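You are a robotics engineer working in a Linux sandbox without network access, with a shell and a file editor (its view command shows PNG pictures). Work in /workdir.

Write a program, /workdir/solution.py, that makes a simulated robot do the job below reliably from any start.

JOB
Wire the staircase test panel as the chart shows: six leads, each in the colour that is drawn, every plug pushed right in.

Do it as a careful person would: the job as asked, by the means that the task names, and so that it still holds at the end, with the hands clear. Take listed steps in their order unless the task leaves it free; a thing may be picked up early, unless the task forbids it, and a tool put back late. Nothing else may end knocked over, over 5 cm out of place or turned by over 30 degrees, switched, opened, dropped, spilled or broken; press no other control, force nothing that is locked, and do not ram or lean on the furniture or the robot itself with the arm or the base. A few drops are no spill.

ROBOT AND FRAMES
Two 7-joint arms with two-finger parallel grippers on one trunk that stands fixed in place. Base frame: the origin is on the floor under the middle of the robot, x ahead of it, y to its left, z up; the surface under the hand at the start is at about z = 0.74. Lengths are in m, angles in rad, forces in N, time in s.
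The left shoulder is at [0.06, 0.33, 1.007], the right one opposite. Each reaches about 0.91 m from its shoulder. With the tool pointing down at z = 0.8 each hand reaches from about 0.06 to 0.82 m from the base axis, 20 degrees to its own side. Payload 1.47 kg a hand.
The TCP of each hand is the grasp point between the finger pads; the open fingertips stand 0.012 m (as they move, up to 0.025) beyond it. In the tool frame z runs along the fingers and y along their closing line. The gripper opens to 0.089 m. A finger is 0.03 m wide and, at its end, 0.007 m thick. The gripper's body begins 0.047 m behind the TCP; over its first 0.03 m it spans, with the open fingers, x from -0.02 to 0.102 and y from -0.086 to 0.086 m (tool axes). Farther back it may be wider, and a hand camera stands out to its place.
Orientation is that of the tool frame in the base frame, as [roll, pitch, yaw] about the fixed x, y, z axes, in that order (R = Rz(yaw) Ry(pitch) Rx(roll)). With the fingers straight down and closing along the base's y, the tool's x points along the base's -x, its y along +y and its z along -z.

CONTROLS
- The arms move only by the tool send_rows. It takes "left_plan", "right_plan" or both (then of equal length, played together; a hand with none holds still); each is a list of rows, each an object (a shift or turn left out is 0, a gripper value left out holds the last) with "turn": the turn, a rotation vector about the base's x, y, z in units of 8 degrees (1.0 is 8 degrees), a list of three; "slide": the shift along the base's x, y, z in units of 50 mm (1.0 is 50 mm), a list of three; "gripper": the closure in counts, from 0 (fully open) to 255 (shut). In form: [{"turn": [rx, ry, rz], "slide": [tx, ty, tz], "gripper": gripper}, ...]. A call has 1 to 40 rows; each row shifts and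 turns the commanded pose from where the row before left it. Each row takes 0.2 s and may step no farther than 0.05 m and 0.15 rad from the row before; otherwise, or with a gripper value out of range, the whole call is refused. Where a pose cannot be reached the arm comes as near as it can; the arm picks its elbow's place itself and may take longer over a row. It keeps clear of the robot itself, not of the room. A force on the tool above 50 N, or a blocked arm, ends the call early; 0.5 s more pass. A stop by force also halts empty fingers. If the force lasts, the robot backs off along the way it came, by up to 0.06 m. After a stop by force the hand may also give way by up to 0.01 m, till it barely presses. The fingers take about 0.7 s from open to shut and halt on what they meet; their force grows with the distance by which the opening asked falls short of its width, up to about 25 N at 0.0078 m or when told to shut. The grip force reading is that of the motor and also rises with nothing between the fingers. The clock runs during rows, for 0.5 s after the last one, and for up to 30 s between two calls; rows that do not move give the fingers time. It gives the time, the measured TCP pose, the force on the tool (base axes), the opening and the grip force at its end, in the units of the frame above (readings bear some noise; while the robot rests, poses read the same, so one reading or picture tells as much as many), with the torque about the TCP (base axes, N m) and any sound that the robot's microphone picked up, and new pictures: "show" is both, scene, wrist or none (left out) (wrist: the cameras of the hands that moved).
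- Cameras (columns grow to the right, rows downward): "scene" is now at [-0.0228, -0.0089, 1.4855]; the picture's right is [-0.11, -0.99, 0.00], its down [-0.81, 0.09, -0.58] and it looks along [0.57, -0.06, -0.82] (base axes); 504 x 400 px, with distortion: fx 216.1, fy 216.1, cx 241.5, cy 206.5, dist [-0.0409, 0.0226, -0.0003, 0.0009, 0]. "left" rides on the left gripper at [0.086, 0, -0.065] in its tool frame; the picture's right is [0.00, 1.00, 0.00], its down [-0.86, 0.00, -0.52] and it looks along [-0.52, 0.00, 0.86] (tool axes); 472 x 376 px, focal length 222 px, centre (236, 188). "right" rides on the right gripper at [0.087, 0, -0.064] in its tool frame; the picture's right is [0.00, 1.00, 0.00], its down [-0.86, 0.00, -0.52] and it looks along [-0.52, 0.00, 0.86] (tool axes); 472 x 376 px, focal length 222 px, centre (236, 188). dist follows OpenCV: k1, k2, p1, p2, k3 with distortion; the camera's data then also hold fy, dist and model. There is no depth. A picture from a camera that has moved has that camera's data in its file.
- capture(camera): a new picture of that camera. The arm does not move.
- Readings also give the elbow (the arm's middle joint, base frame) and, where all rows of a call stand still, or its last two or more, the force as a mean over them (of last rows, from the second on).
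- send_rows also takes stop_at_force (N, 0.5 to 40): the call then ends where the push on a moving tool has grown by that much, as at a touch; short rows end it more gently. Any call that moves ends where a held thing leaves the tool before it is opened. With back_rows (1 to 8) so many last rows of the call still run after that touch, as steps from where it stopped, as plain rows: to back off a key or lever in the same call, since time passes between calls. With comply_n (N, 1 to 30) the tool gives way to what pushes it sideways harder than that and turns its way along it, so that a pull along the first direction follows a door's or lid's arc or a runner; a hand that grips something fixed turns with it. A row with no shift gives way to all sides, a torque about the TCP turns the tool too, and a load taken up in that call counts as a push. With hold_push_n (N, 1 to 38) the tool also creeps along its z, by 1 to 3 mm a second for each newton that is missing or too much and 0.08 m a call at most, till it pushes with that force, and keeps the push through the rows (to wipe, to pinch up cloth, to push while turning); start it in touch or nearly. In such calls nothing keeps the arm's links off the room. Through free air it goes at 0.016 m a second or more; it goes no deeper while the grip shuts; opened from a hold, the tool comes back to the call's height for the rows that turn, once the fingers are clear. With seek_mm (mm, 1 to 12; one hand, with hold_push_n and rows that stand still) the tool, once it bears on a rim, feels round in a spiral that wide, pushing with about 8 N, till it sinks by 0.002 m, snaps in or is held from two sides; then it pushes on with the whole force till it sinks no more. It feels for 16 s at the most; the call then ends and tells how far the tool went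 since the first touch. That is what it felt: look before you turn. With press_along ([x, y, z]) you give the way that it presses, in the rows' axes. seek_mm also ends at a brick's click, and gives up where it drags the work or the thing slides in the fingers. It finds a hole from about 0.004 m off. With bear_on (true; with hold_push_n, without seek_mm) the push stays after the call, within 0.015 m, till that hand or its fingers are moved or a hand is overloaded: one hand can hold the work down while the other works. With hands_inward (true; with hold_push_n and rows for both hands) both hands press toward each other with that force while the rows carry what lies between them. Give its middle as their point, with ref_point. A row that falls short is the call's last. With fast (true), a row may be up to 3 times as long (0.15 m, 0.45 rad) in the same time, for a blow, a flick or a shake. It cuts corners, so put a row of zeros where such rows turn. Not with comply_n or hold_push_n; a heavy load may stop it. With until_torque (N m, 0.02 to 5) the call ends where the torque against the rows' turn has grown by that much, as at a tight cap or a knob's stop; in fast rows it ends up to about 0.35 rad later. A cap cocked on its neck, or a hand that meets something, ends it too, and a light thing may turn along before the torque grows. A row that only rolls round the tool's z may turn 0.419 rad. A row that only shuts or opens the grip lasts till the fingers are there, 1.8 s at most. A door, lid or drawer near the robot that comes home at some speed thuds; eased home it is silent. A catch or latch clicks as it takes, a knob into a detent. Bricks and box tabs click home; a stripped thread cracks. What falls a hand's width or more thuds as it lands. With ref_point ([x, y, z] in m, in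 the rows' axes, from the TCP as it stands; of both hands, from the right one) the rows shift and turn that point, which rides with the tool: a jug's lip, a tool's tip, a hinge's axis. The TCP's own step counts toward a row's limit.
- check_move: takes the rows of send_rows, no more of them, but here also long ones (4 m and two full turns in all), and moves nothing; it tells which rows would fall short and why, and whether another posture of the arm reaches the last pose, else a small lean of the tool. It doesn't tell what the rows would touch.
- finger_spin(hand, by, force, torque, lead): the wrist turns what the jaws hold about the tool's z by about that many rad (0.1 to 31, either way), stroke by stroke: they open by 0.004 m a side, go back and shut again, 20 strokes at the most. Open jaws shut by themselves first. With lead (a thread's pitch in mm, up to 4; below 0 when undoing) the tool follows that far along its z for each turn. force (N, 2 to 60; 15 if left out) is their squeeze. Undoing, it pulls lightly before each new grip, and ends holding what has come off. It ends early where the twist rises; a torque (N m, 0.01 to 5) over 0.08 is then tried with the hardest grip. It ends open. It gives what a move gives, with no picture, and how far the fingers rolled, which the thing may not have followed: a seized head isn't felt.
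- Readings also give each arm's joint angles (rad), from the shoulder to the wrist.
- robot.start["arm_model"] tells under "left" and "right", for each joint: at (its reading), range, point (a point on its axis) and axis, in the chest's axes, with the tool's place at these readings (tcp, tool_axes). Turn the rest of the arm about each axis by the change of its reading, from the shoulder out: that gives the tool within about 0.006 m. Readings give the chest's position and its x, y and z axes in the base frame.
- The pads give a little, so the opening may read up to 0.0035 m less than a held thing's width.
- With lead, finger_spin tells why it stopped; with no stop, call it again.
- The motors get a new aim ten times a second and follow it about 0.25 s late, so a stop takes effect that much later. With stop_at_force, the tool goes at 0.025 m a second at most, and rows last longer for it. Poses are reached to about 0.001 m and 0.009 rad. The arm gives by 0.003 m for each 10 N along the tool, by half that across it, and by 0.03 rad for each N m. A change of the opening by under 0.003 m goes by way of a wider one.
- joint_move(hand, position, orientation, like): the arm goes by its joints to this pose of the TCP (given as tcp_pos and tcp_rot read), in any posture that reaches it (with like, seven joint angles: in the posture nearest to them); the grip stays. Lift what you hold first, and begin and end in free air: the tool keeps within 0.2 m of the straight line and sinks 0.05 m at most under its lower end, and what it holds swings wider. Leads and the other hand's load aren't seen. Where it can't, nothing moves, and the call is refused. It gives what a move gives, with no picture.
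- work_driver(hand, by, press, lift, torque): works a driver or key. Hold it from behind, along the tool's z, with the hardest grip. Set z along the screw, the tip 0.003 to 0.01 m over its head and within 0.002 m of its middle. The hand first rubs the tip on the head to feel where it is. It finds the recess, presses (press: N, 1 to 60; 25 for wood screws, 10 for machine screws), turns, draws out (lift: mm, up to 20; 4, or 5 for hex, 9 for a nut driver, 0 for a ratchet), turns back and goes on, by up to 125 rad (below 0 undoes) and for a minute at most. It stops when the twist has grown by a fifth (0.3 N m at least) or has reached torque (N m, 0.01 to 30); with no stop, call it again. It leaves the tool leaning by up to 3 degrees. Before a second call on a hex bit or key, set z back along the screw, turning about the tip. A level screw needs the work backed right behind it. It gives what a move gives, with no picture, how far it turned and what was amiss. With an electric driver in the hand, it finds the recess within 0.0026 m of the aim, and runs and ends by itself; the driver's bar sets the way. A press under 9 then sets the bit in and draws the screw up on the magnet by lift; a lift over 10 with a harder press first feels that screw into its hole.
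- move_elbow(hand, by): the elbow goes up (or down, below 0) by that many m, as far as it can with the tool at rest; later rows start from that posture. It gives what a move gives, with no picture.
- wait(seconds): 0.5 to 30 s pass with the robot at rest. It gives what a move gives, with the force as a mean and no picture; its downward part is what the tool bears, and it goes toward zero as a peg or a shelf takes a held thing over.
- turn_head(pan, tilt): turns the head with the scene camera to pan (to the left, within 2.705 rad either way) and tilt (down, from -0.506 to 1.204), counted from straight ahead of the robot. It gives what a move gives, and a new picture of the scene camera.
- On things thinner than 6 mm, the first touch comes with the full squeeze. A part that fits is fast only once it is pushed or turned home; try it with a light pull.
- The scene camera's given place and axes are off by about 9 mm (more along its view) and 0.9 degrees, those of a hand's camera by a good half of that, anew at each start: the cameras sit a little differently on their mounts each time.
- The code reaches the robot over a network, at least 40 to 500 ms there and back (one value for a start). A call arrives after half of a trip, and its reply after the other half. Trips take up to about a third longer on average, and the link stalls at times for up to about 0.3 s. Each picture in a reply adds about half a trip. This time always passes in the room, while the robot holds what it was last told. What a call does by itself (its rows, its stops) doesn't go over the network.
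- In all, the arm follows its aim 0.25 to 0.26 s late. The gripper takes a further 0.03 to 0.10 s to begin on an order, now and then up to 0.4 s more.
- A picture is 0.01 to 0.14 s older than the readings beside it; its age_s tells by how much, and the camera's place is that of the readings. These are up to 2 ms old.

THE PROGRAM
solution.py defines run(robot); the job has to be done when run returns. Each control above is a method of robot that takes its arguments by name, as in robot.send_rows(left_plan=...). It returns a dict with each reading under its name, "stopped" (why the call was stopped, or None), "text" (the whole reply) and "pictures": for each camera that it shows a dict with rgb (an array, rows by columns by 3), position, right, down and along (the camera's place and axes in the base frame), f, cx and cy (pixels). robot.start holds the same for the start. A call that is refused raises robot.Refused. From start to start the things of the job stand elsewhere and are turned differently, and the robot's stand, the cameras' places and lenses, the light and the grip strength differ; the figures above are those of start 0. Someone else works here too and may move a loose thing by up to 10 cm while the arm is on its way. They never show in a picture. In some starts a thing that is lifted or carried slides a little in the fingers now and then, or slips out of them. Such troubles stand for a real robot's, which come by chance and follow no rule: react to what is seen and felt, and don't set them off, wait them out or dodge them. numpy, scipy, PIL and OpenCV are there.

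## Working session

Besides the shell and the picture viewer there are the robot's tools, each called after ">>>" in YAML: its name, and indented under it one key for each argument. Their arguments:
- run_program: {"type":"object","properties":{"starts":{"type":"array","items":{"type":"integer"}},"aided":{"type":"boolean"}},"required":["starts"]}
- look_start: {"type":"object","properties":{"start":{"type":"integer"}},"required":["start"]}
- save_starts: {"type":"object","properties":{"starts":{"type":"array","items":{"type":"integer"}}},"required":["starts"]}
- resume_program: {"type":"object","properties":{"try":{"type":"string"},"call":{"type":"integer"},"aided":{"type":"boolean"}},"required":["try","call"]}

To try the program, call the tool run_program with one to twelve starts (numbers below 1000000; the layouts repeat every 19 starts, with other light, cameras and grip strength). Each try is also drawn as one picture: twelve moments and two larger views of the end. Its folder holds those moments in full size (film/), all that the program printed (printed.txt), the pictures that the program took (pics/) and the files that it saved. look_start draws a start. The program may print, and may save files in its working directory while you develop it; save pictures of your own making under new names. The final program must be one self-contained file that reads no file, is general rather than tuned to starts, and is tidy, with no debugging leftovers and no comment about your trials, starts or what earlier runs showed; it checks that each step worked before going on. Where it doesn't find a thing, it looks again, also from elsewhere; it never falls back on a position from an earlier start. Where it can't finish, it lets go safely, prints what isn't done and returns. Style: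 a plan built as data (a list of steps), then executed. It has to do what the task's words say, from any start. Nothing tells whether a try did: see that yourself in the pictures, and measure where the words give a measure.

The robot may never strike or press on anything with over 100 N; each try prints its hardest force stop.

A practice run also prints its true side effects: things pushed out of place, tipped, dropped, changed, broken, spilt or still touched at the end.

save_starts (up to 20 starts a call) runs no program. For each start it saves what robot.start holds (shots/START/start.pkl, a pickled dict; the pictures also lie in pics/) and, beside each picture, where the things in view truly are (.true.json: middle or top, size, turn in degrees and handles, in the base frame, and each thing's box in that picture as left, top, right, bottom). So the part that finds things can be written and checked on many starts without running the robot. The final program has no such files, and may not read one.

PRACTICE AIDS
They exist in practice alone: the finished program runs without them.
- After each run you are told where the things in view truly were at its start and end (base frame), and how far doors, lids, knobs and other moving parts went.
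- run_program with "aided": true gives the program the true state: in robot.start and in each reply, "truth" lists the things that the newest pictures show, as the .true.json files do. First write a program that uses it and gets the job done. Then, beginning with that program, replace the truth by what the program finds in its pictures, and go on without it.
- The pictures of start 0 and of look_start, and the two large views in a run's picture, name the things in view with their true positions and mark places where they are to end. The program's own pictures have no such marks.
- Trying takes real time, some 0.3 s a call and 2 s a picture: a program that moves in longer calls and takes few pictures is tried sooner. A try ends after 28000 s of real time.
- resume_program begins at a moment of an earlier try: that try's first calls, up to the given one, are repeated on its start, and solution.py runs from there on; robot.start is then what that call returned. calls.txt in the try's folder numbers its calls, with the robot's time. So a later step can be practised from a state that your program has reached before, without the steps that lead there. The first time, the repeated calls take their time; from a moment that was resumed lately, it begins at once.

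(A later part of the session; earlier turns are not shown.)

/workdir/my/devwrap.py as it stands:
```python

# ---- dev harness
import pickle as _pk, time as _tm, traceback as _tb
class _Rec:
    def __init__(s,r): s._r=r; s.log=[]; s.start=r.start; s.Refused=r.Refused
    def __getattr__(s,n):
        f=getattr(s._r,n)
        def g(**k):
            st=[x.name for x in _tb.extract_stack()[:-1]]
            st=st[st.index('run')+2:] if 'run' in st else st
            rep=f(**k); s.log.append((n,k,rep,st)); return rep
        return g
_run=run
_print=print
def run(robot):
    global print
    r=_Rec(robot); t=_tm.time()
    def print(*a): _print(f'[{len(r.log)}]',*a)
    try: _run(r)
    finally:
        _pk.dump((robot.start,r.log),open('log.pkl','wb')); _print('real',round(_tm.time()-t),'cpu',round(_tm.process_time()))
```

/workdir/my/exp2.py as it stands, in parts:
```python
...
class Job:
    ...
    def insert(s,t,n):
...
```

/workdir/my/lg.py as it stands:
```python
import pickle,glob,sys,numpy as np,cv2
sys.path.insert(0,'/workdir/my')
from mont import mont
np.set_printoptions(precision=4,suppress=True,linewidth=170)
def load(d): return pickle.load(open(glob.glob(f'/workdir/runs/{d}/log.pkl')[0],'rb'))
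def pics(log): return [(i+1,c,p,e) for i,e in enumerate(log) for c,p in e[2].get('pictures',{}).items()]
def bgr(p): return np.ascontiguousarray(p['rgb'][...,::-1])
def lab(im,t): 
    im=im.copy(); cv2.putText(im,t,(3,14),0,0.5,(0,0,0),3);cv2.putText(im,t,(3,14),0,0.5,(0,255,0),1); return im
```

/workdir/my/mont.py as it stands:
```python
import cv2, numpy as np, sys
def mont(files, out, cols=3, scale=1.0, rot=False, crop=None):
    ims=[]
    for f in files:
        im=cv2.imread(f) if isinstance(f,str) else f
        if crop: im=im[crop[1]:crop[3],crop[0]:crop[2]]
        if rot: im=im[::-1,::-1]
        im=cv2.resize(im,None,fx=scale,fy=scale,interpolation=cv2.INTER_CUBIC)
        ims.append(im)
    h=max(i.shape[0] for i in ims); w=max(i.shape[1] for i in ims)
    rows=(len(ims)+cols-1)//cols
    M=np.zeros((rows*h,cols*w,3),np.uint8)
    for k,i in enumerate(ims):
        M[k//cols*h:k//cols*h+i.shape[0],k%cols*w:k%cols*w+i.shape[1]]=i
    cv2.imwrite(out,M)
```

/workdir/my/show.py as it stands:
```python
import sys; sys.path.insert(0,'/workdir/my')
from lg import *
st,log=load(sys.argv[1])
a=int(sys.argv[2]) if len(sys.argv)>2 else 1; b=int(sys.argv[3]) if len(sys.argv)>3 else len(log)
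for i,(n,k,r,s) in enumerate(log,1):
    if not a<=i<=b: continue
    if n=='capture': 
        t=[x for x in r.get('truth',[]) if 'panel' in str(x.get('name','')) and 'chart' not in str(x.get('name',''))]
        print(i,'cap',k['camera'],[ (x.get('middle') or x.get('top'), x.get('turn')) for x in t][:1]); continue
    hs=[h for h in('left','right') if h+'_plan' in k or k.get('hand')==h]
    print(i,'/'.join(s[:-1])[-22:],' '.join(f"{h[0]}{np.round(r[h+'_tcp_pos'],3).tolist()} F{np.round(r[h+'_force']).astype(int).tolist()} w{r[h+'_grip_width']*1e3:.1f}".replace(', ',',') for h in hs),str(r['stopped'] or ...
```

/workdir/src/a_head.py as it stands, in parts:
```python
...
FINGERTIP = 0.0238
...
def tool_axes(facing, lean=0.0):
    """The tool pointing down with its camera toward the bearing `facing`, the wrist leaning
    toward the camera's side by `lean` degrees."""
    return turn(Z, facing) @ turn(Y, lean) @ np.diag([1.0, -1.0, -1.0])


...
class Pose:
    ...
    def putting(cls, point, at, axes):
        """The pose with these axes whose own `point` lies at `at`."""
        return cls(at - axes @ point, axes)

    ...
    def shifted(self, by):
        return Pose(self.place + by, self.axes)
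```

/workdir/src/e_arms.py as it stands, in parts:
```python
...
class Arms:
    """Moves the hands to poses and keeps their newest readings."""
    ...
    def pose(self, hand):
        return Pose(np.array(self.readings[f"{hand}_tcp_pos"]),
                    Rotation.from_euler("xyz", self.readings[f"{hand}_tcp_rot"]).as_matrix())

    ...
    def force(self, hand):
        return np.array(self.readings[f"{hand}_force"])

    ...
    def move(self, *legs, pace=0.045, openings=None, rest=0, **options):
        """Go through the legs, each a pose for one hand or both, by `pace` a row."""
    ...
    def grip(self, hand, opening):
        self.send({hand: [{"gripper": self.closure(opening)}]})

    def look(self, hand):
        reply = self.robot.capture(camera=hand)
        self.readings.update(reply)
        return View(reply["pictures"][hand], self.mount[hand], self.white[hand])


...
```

View /workdir/runs/006_start0/film.png

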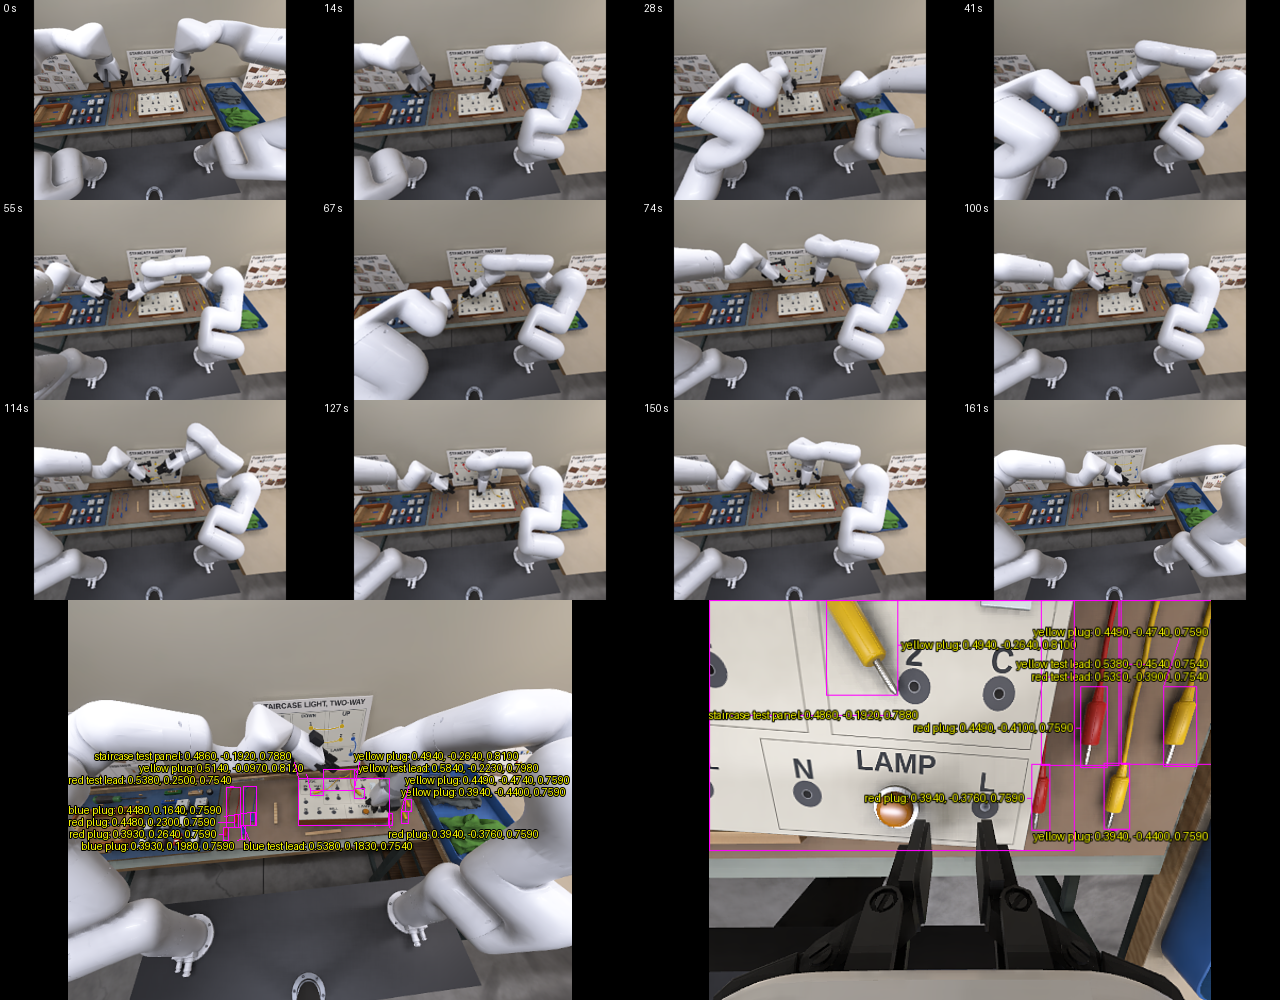

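```bash
cd /workdir && python3 -c "
import sys; sys.path.insert(0,'my')
from lg import *
st,log=load('006_start0')
print([t for t in st['truth'] if 'panel' in t['name']])
for i,e in enumerate(log,1):
    if e[0]=='capture':
        print(i,[(t['centre'] if 'centre' in t else t.get('top'),t.get('yaw'),t.get('tilt')) for t in e[2]['truth'] if 'test panel' in t['name']], [(t['centre'],t['yaw'],t.get('tilt')) for t in e[2]['truth'] if t['name']=='yellow plug' and t['centre'][1]>-0.35])
print(log[17][2].keys())
import inspect; print(inspect.getsource(mont))
"
```

```text
[]
3 [] [([0.393, 0.132, 0.758], -90.0, 90), ([0.448, 0.098, 0.758], -90.0, 90)]
5 [] [([0.393, 0.132, 0.758], -90.0, 90), ([0.448, 0.098, 0.758], -90.0, 90)]
7 [] [([0.393, 0.132, 0.758], -90.0, 90), ([0.448, 0.098, 0.758], -90.0, 90)]
10 [] [([0.393, 0.132, 0.758], -90.0, 90), ([0.448, 0.098, 0.758], -90.0, 90)]
12 [] [([0.393, 0.132, 0.758], -90.0, 90), ([0.448, 0.098, 0.758], -90.0, 90)]
14 [] [([0.393, 0.132, 0.758], -90.0, 90), ([0.448, 0.098, 0.758], -90.0, 90)]
18 [] [([0.393, 0.132, 0.758], -90.0, 90), ([0.448, 0.098, 0.758], -90.0, 90)]
24 [] [([0.393, 0.137, 0.758], -90.0, 90), ([0.448, 0.096, 0.854], -91.0, 90)]
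26 [] [([0.393, 0.138, 0.759], 60.0, 90), ([0.426, 0.163, 0.919], -179.0, 52)]
27 [] [([0.393, 0.138, 0.759], 62.0, 90), ([0.426, 0.163, 0.919], -179.0, 52)]
32 [] [([0.393, 0.138, 0.759], 60.0, 90), ([0.428, 0.163, 0.919], -180.0, 52)]
35 [] [([0.39, 0.136, 0.761], 175.0, 78), ([0.447, 0.016, 0.904], -180.0, 43)]
36 [] [([0.39, 0.136, 0.761], 175.0, 78), ([0.447, 0.016, 0.904], -180.0, 43)]
42 [] [([0.391, 0.135, 0.86], 147.0, 79), ([0.447, 0.016, 0.904], -180.0, 43)]
45 [] [([0.511, -0.027, 0.912], 93.0, 40), ([0.513, -0.203, 0.842], -180.0, 5)]
46 [] [([0.511, -0.027, 0.912], 93.0, 40), ([0.513, -0.203, 0.842], -180.0, 6)]
56 [] [([0.511, -0.027, 0.912], 92.0, 40), ([0.511, -0.201, 0.804], -180.0, 0)]
58 [] [([0.511, -0.027, 0.912], 92.0, 40), ([0.511, -0.201, 0.804], -180.0, 1)]
61 [] [([0.543, -0.046, 0.966], 92.0, 63), ([0.491, -0.261, 0.81], -177.0, 90)]
62 [] [([0.543, -0.046, 0.966], 92.0, 63), ([0.491, -0.261, 0.81], -177.0, 90)]
67 [] [([0.543, -0.045, 0.966], 92.0, 64), ([0.491, -0.261, 0.81], -177.0, 90)]
70 [] [([0.513, -0.095, 0.843], 91.0, 14), ([0.492, -0.264, 0.81], 147.0, 90)]
71 [] [([0.513, -0.095, 0.843], 91.0, 14), ([0.492, -0.264, 0.81], 147.0, 90)]
81 [] [([0.514, -0.097, 0.812], 161.0, 72), ([0.494, -0.264, 0.81], 119.0, 90)]
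83 [] [([0.514, -0.097, 0.812], 161.0, 72), ([0.494, -0.264, 0.81], 119.0, 90)]
85 [] [([0.514, -0.097, 0.812], 161.0, 72), ([0.494, -0.264, 0.81], 119.0, 90)]
88 [] [([0.514, -0.097, 0.812], 161.0, 72), ([0.494, -0.264, 0.81], 119.0, 90)]
dict_keys(['stopped', 'text', 'taken', 'truth', 'pictures'])
def mont(files, out, cols=3, scale=1.0, rot=False, crop=None):
    ims=[]
    for f in files:
        im=cv2.imread(f) if isinstance(f,str) else f
        if crop: im=im[crop[1]:crop[3],crop[0]:crop[2]]
        if rot: im=im[::-1,::-1]
        im=cv2.resize(im,None,fx=scale,fy=scale,interpolation=cv2.INTER_CUBIC)
        ims.append(im)
    h=max(i.shape[0] for i in ims); w=max(i.shape[1] for i in ims)
    rows=(len(ims)+cols-1)//cols
    M=np.zeros((rows*h,cols*w,3),np.uint8)
    for k,i in enumerate(ims):
        M[k//cols*h:k//cols*h+i.shape[0],k%cols*w:k%cols*w+i.shape[1]]=i
    cv2.imwrite(out,M)
```

```bash
cd /workdir && cat > my/pm.py <<'E'
import sys; sys.path.insert(0,'/workdir/my')
from lg import *
st,log=load(sys.argv[1]); a,b=int(sys.argv[2]),int(sys.argv[3])
cols=int(sys.argv[4]) if len(sys.argv)>4 else 4
sc=float(sys.argv[5]) if len(sys.argv)>5 else 1.0
mont([lab(bgr(p),f'{i} {c} {"/".join(e[3][:-1])[-28:]}') for i,c,p,e in pics(log) if a<=i<=b],'/workdir/my/m.png',cols,sc)
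E
python3 my/pm.py 006_start0 45 71 3; python3 -c "
import sys; sys.path.insert(0,'my')
from lg import *
st,log=load('006_start0')
for i in (53,57,59,60): print(i,log[i-1][2]['time_s'],[l for l in log[i-1][2]['text'].split('\n') if not l.startswith(('left_','right_','chest','head','time'))])
print(log[57][2]['taken'], [t['name'] for t in log[57][2]['truth']])"
```

```text
53 102.2 ["right joints allow a turn about the tool's z of: [4.189, -2.618]", 'heard: snap', "stopped in row 8 (right hand): the force on the tool changed by as much as was asked; the commanded pose now lies on the row's line, as far along as the tool got"]
57 108.6 ["right joints allow a turn about the tool's z of: [4.363, -2.443]"]
59 111.6 ["left joints allow a turn about the tool's z of: [2.618, -4.538]", "right joints allow a turn about the tool's z of: [4.363, -2.269]", 'heard: pop']
60 114.1 ["left joints allow a turn about the tool's z of: [2.618, -4.538]", "right joints allow a turn about the tool's z of: [4.189, -2.443]"]
 ['red test lead', 'red plug', 'red plug', 'red test lead', 'red plug', 'red plug', 'yellow test lead', 'yellow plug', 'yellow plug', 'yellow test lead', 'yellow plug', 'yellow plug', 'blue test lead', 'blue plug', 'blue plug', 'black test lead']
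```

View /workdir/my/m.png

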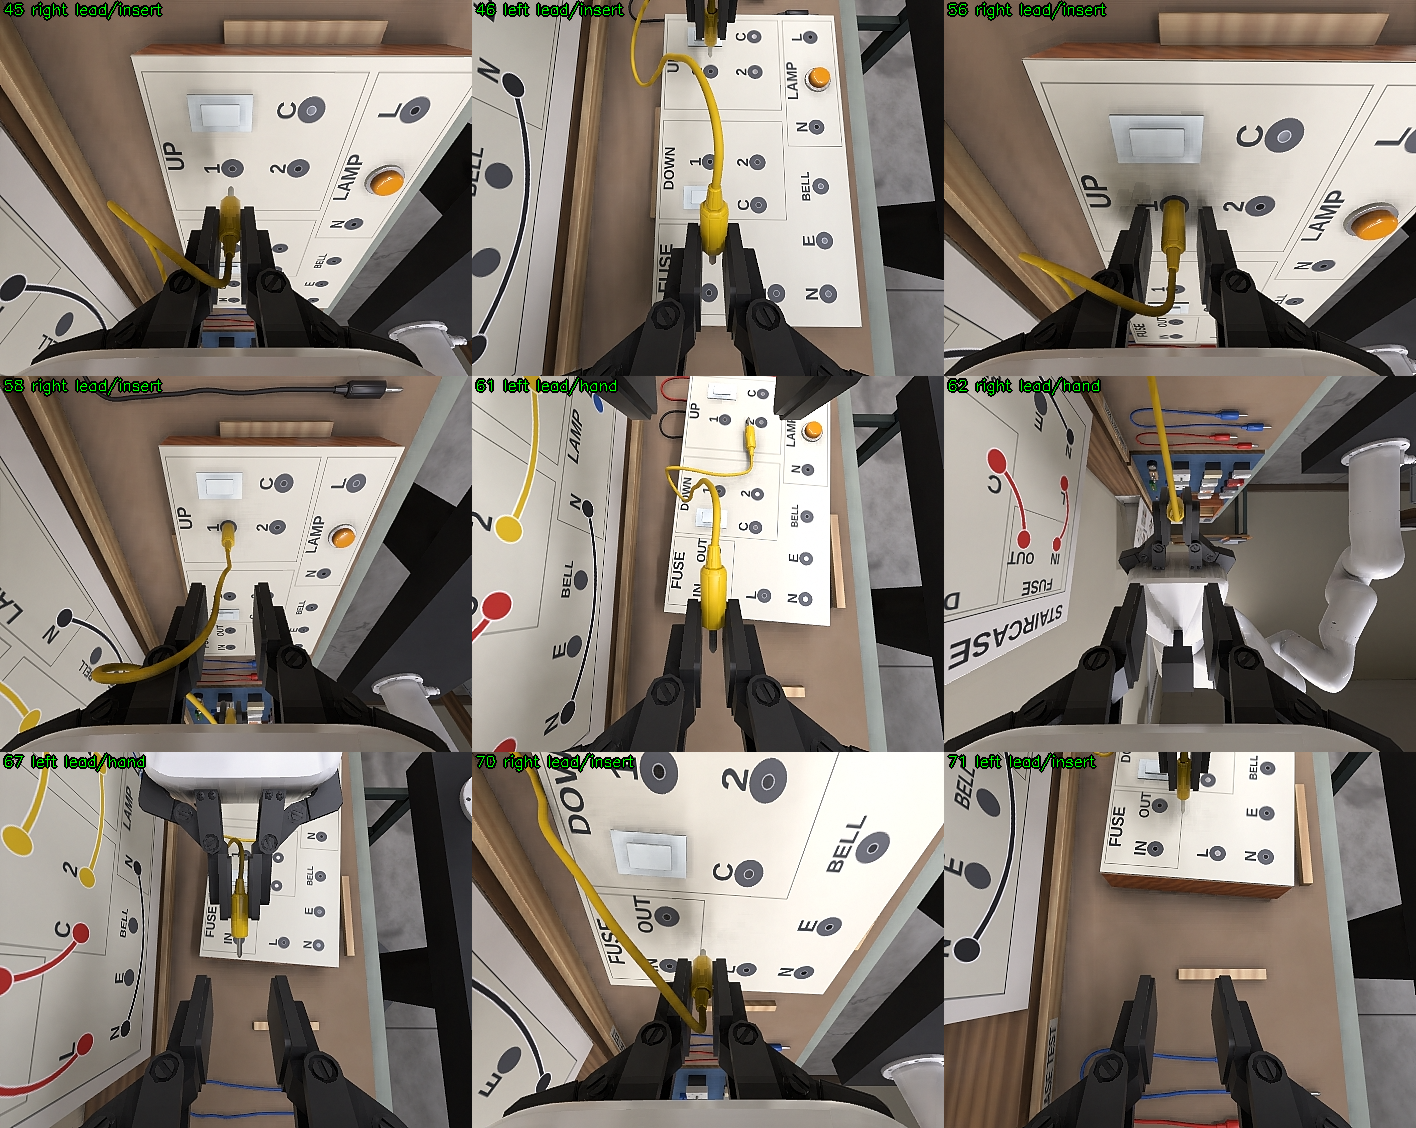

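```bash
cd /workdir && cat > my/exp3.py <<'E'
def run(robot):
    a=Arms(robot) if 'left_tcp_pos' in robot.start else None
    if a is None:
        robot.start.update(robot.wait(seconds=0.5)); a=Arms(robot)
    def rep(t): print(t,round(a.readings['time_s'],1),a.pose('right').place.round(4),a.force('right'),a.force('left'),str(a.readings['stopped'])[:50],[l for l in a.readings['text'].split('\n') if l.startswith('heard')])
    S=np.array([0.5118,-0.2005,0.7914])
    tip=FINGERTIP*Z
    a.move({'left':Pose(a.pose('left').place+0.03*Z,tool_axes(-90,-75))}); a.look('left')
    a.move({'right':Pose.putting(tip,np.array([0.512,-0.25,1.0]),tool_axes(-90,50))},stop_at_force=3); rep('rise'); a.look('left')
    a.move({'right':Pose.putting(tip,S+0.10*Z,tool_axes(-90,0))},{'right':Pose.putting(tip,S+0.10*Z+[-0.04,0,0],tool_axes(0,0))}); rep('turn'); a.look('left');a.look('right')
    a.move({'right':Pose.putting(tip,S+[-0.04,-0.05,0.24],tool_axes(0,0))},stop_at_force=3); rep('rise2'); a.look('right')
    if a.readings['stopped']: return
    g=Pose.putting(tip,S+0.015*Z,tool_axes(0,8))
    a.move({'right':g.shifted([-0.04,0,0.05])},openings={'right':0.03}); a.move({'right':g},stop_at_force=6); rep('at'); a.grip('right',0); a.look('right')
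    for i in range(8):
        a.move({'right':a.aim['right'].shifted(0.003*Z)},rest=2); rep('pull')
    a.look('left')
E
cat src/a_head.py src/b_panel.py src/c_chart.py src/d_plug.py src/e_arms.py my/exp3.py my/devwrap.py > solution.py; python3 -c "
import sys; sys.path.insert(0,'my')
from lg import *
for d in ('004_start0','006_start0'):
  st,log=load(d)
  for i,e in enumerate(log,1):
    h=[l for l in e[2]['text'].split('\n') if l.startswith('heard')]
    if h: print(d,i,h,e[2].get('heard'))
"
```

```text
Traceback (most recent call last):
  File "<string>", line 5, in <module>
    st,log=load(d)
    ^^^^^^
ValueError: too many values to unpack (expected 2)
```

>>> resume_program:
  try: "006_start0"
  call: 57
  aided: true

```text
start 0: the program ran to its end; ended at 141 s after 22 calls; force stops 0; side effects: yellow lead a is still touched; yellow lead b is still touched; yellow lead is still touched; picture: runs/007_start0/film.png
truly, at the start (base frame, m): red test lead middle [0.538, 0.25, 0.754]; red plug middle [0.393, 0.264, 0.758], turned -90.0 degrees; red plug middle [0.448, 0.23, 0.758], turned -90.0 degrees; red test lead middle [0.539, -0.39, 0.754]; red plug middle [0.394, -0.376, 0.758], turned -90.0 degrees; red plug middle [0.449, -0.41, 0.758], turned -90.0 degrees; yellow test lead middle [0.538, 0.118, 0.754]; yellow plug middle [0.393, 0.132, 0.758], turned -90.0 degrees; yellow plug middle [0.448, 0.098, 0.758], turned -90.0 degrees; yellow test lead middle [0.538, -0.454, 0.754]; yellow plug middle [0.394, -0.44, 0.758], turned -90.0 degrees; yellow plug middle [0.449, -0.474, 0.758], turned -90.0 degrees; blue test lead middle [0.538, 0.184, 0.754]; blue plug middle [0.393, 0.198, 0.758], turned -90.0 degrees;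 blue plug middle [0.448, 0.164, 0.758], turned -90.0 degrees; black test lead middle [0.539, -0.324, 0.754]
truly, at the end (base frame, m): red test lead middle [0.538, 0.25, 0.754]; red plug middle [0.393, 0.264, 0.758], turned -90.0 degrees; red plug middle [0.448, 0.23, 0.758], turned -90.0 degrees; red test lead middle [0.539, -0.39, 0.754]; red plug middle [0.394, -0.376, 0.758], turned -90.0 degrees; red plug middle [0.449, -0.41, 0.758], turned -90.0 degrees; yellow test lead middle [0.552, -0.139, 0.922]; yellow plug middle [0.511, -0.025, 0.956], turned 91.0 degrees; yellow plug middle [0.51, -0.2, 0.83], turned -179.0 degrees; yellow test lead middle [0.538, -0.454, 0.754]; yellow plug middle [0.394, -0.44, 0.758], turned -90.0 degrees; yellow plug middle [0.449, -0.474, 0.758], turned -90.0 degrees; blue test lead middle [0.538, 0.184, 0.754]; blue plug middle [0.393, 0.198, 0.758], turned -90.0 degrees; blue plug middle [0.448, 0.164, 0.758], turned -90.0 degrees; black test lead middle [0.539, -0.324, 0.754]
[3] rise 112.0 [ 0.5085 -0.2252  0.9333] [-0.3  1.1 -0.5] [ 0.3 -0.7 -0.8] stopped in row 1 (right hand): the force on the to []
[5] turn 115.8 [ 0.4746 -0.1996  0.9172] [-0.9  0.6  0.5] [-0.8 -0.3 -0.3] None []
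[8] rise2 123.1 [ 0.4729 -0.2508  1.0549] [-0.4 -0.3  0.6] [-0.5 -0.7  0.8] None []
[11] at 128.5 [ 0.5167 -0.2003  0.8286] [-0.7 -0.4  0.5] [ 0.5 -0.4 -0.4] None []
[14] pull 131.5 [ 0.5166 -0.2002  0.8284] [ 0.7 -0.1 -7.2] [0.3 0.3 0.1] None []
[15] pull 132.8 [ 0.5169 -0.2003  0.8358] [-1.1  0.3 -0.1] [ 0.1 -0.1  0.4] None []
[16] pull 134.1 [ 0.5163 -0.2004  0.8379] [ 3.5  0.5 -2.4] [-0.2  0.2  0.3] None []
[17] pull 135.4 [ 0.5159 -0.2003  0.8425] [ 3.1 -0.8  0.9] [ 0.4 -0.3  0.5] None ['heard: pop']
[18] pull 136.7 [ 0.5161 -0.2002  0.8443] [1.  0.9 0. ] [ 0.  -0.1 -0.1] None []
[19] pull 138.0 [ 0.5161 -0.1992  0.8476] [ 0.6  0.8 -0.6] [-0.7 -0.6 -0.1] None []
[20] pull 139.4 [ 0.5158 -0.1998  0.8514] [-0.2  0.4 -0.6] [ 0.5  0.5 -0.1] None []
[21] pull 140.7 [ 0.5155 -0.2002  0.8545] [-0.8 -0.5 -0.1] [ 0.7 -0.1 -0.7] None []
real 71 cpu 1
```

```bash
cd /workdir; python3 my/pm.py 007_start0 1 71 4; python3 my/show.py 007_start0 1 4;  python3 -c "
import sys; sys.path.insert(0,'my')
from lg import *
for d in ('007_start0','006_start0'):
  st,log=load(d)
  for i,e in enumerate(log,1):
    h=[l for l in e[2]['text'].split('\n') if l.startswith('heard')]
    if h: print(d,i,h,repr(e[2].get('heard')))
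st,log=load('007_start0'); print(log[2][2]['stopped'], len(log[2][1]['right_plan']), log[2][1]['right_plan'][0])
"
```

```text
1 move l[0.511,-0.005,0.947] F[0,0,0] w11.9  
2 cap left []
3 move r[0.508,-0.225,0.933] F[0,1,0] w26.0 stopped in row 1 (right hand): the force 
4 cap left []
007_start0 17 ['heard: pop'] 'pop'
006_start0 53 ['heard: snap'] 'snap'
006_start0 59 ['heard: pop'] 'pop'
stopped in row 1 (right hand): the force on the tool changed by as much as was asked; the commanded pose now lies on the row's line, as far along as the tool got 6 {'slide': [0.010333333333333306, -0.14743952582077233, 0.2816611503684659], 'turn': [0.8422902633158657, -0.01466963814470944, -0.0039597556467751965]}
```

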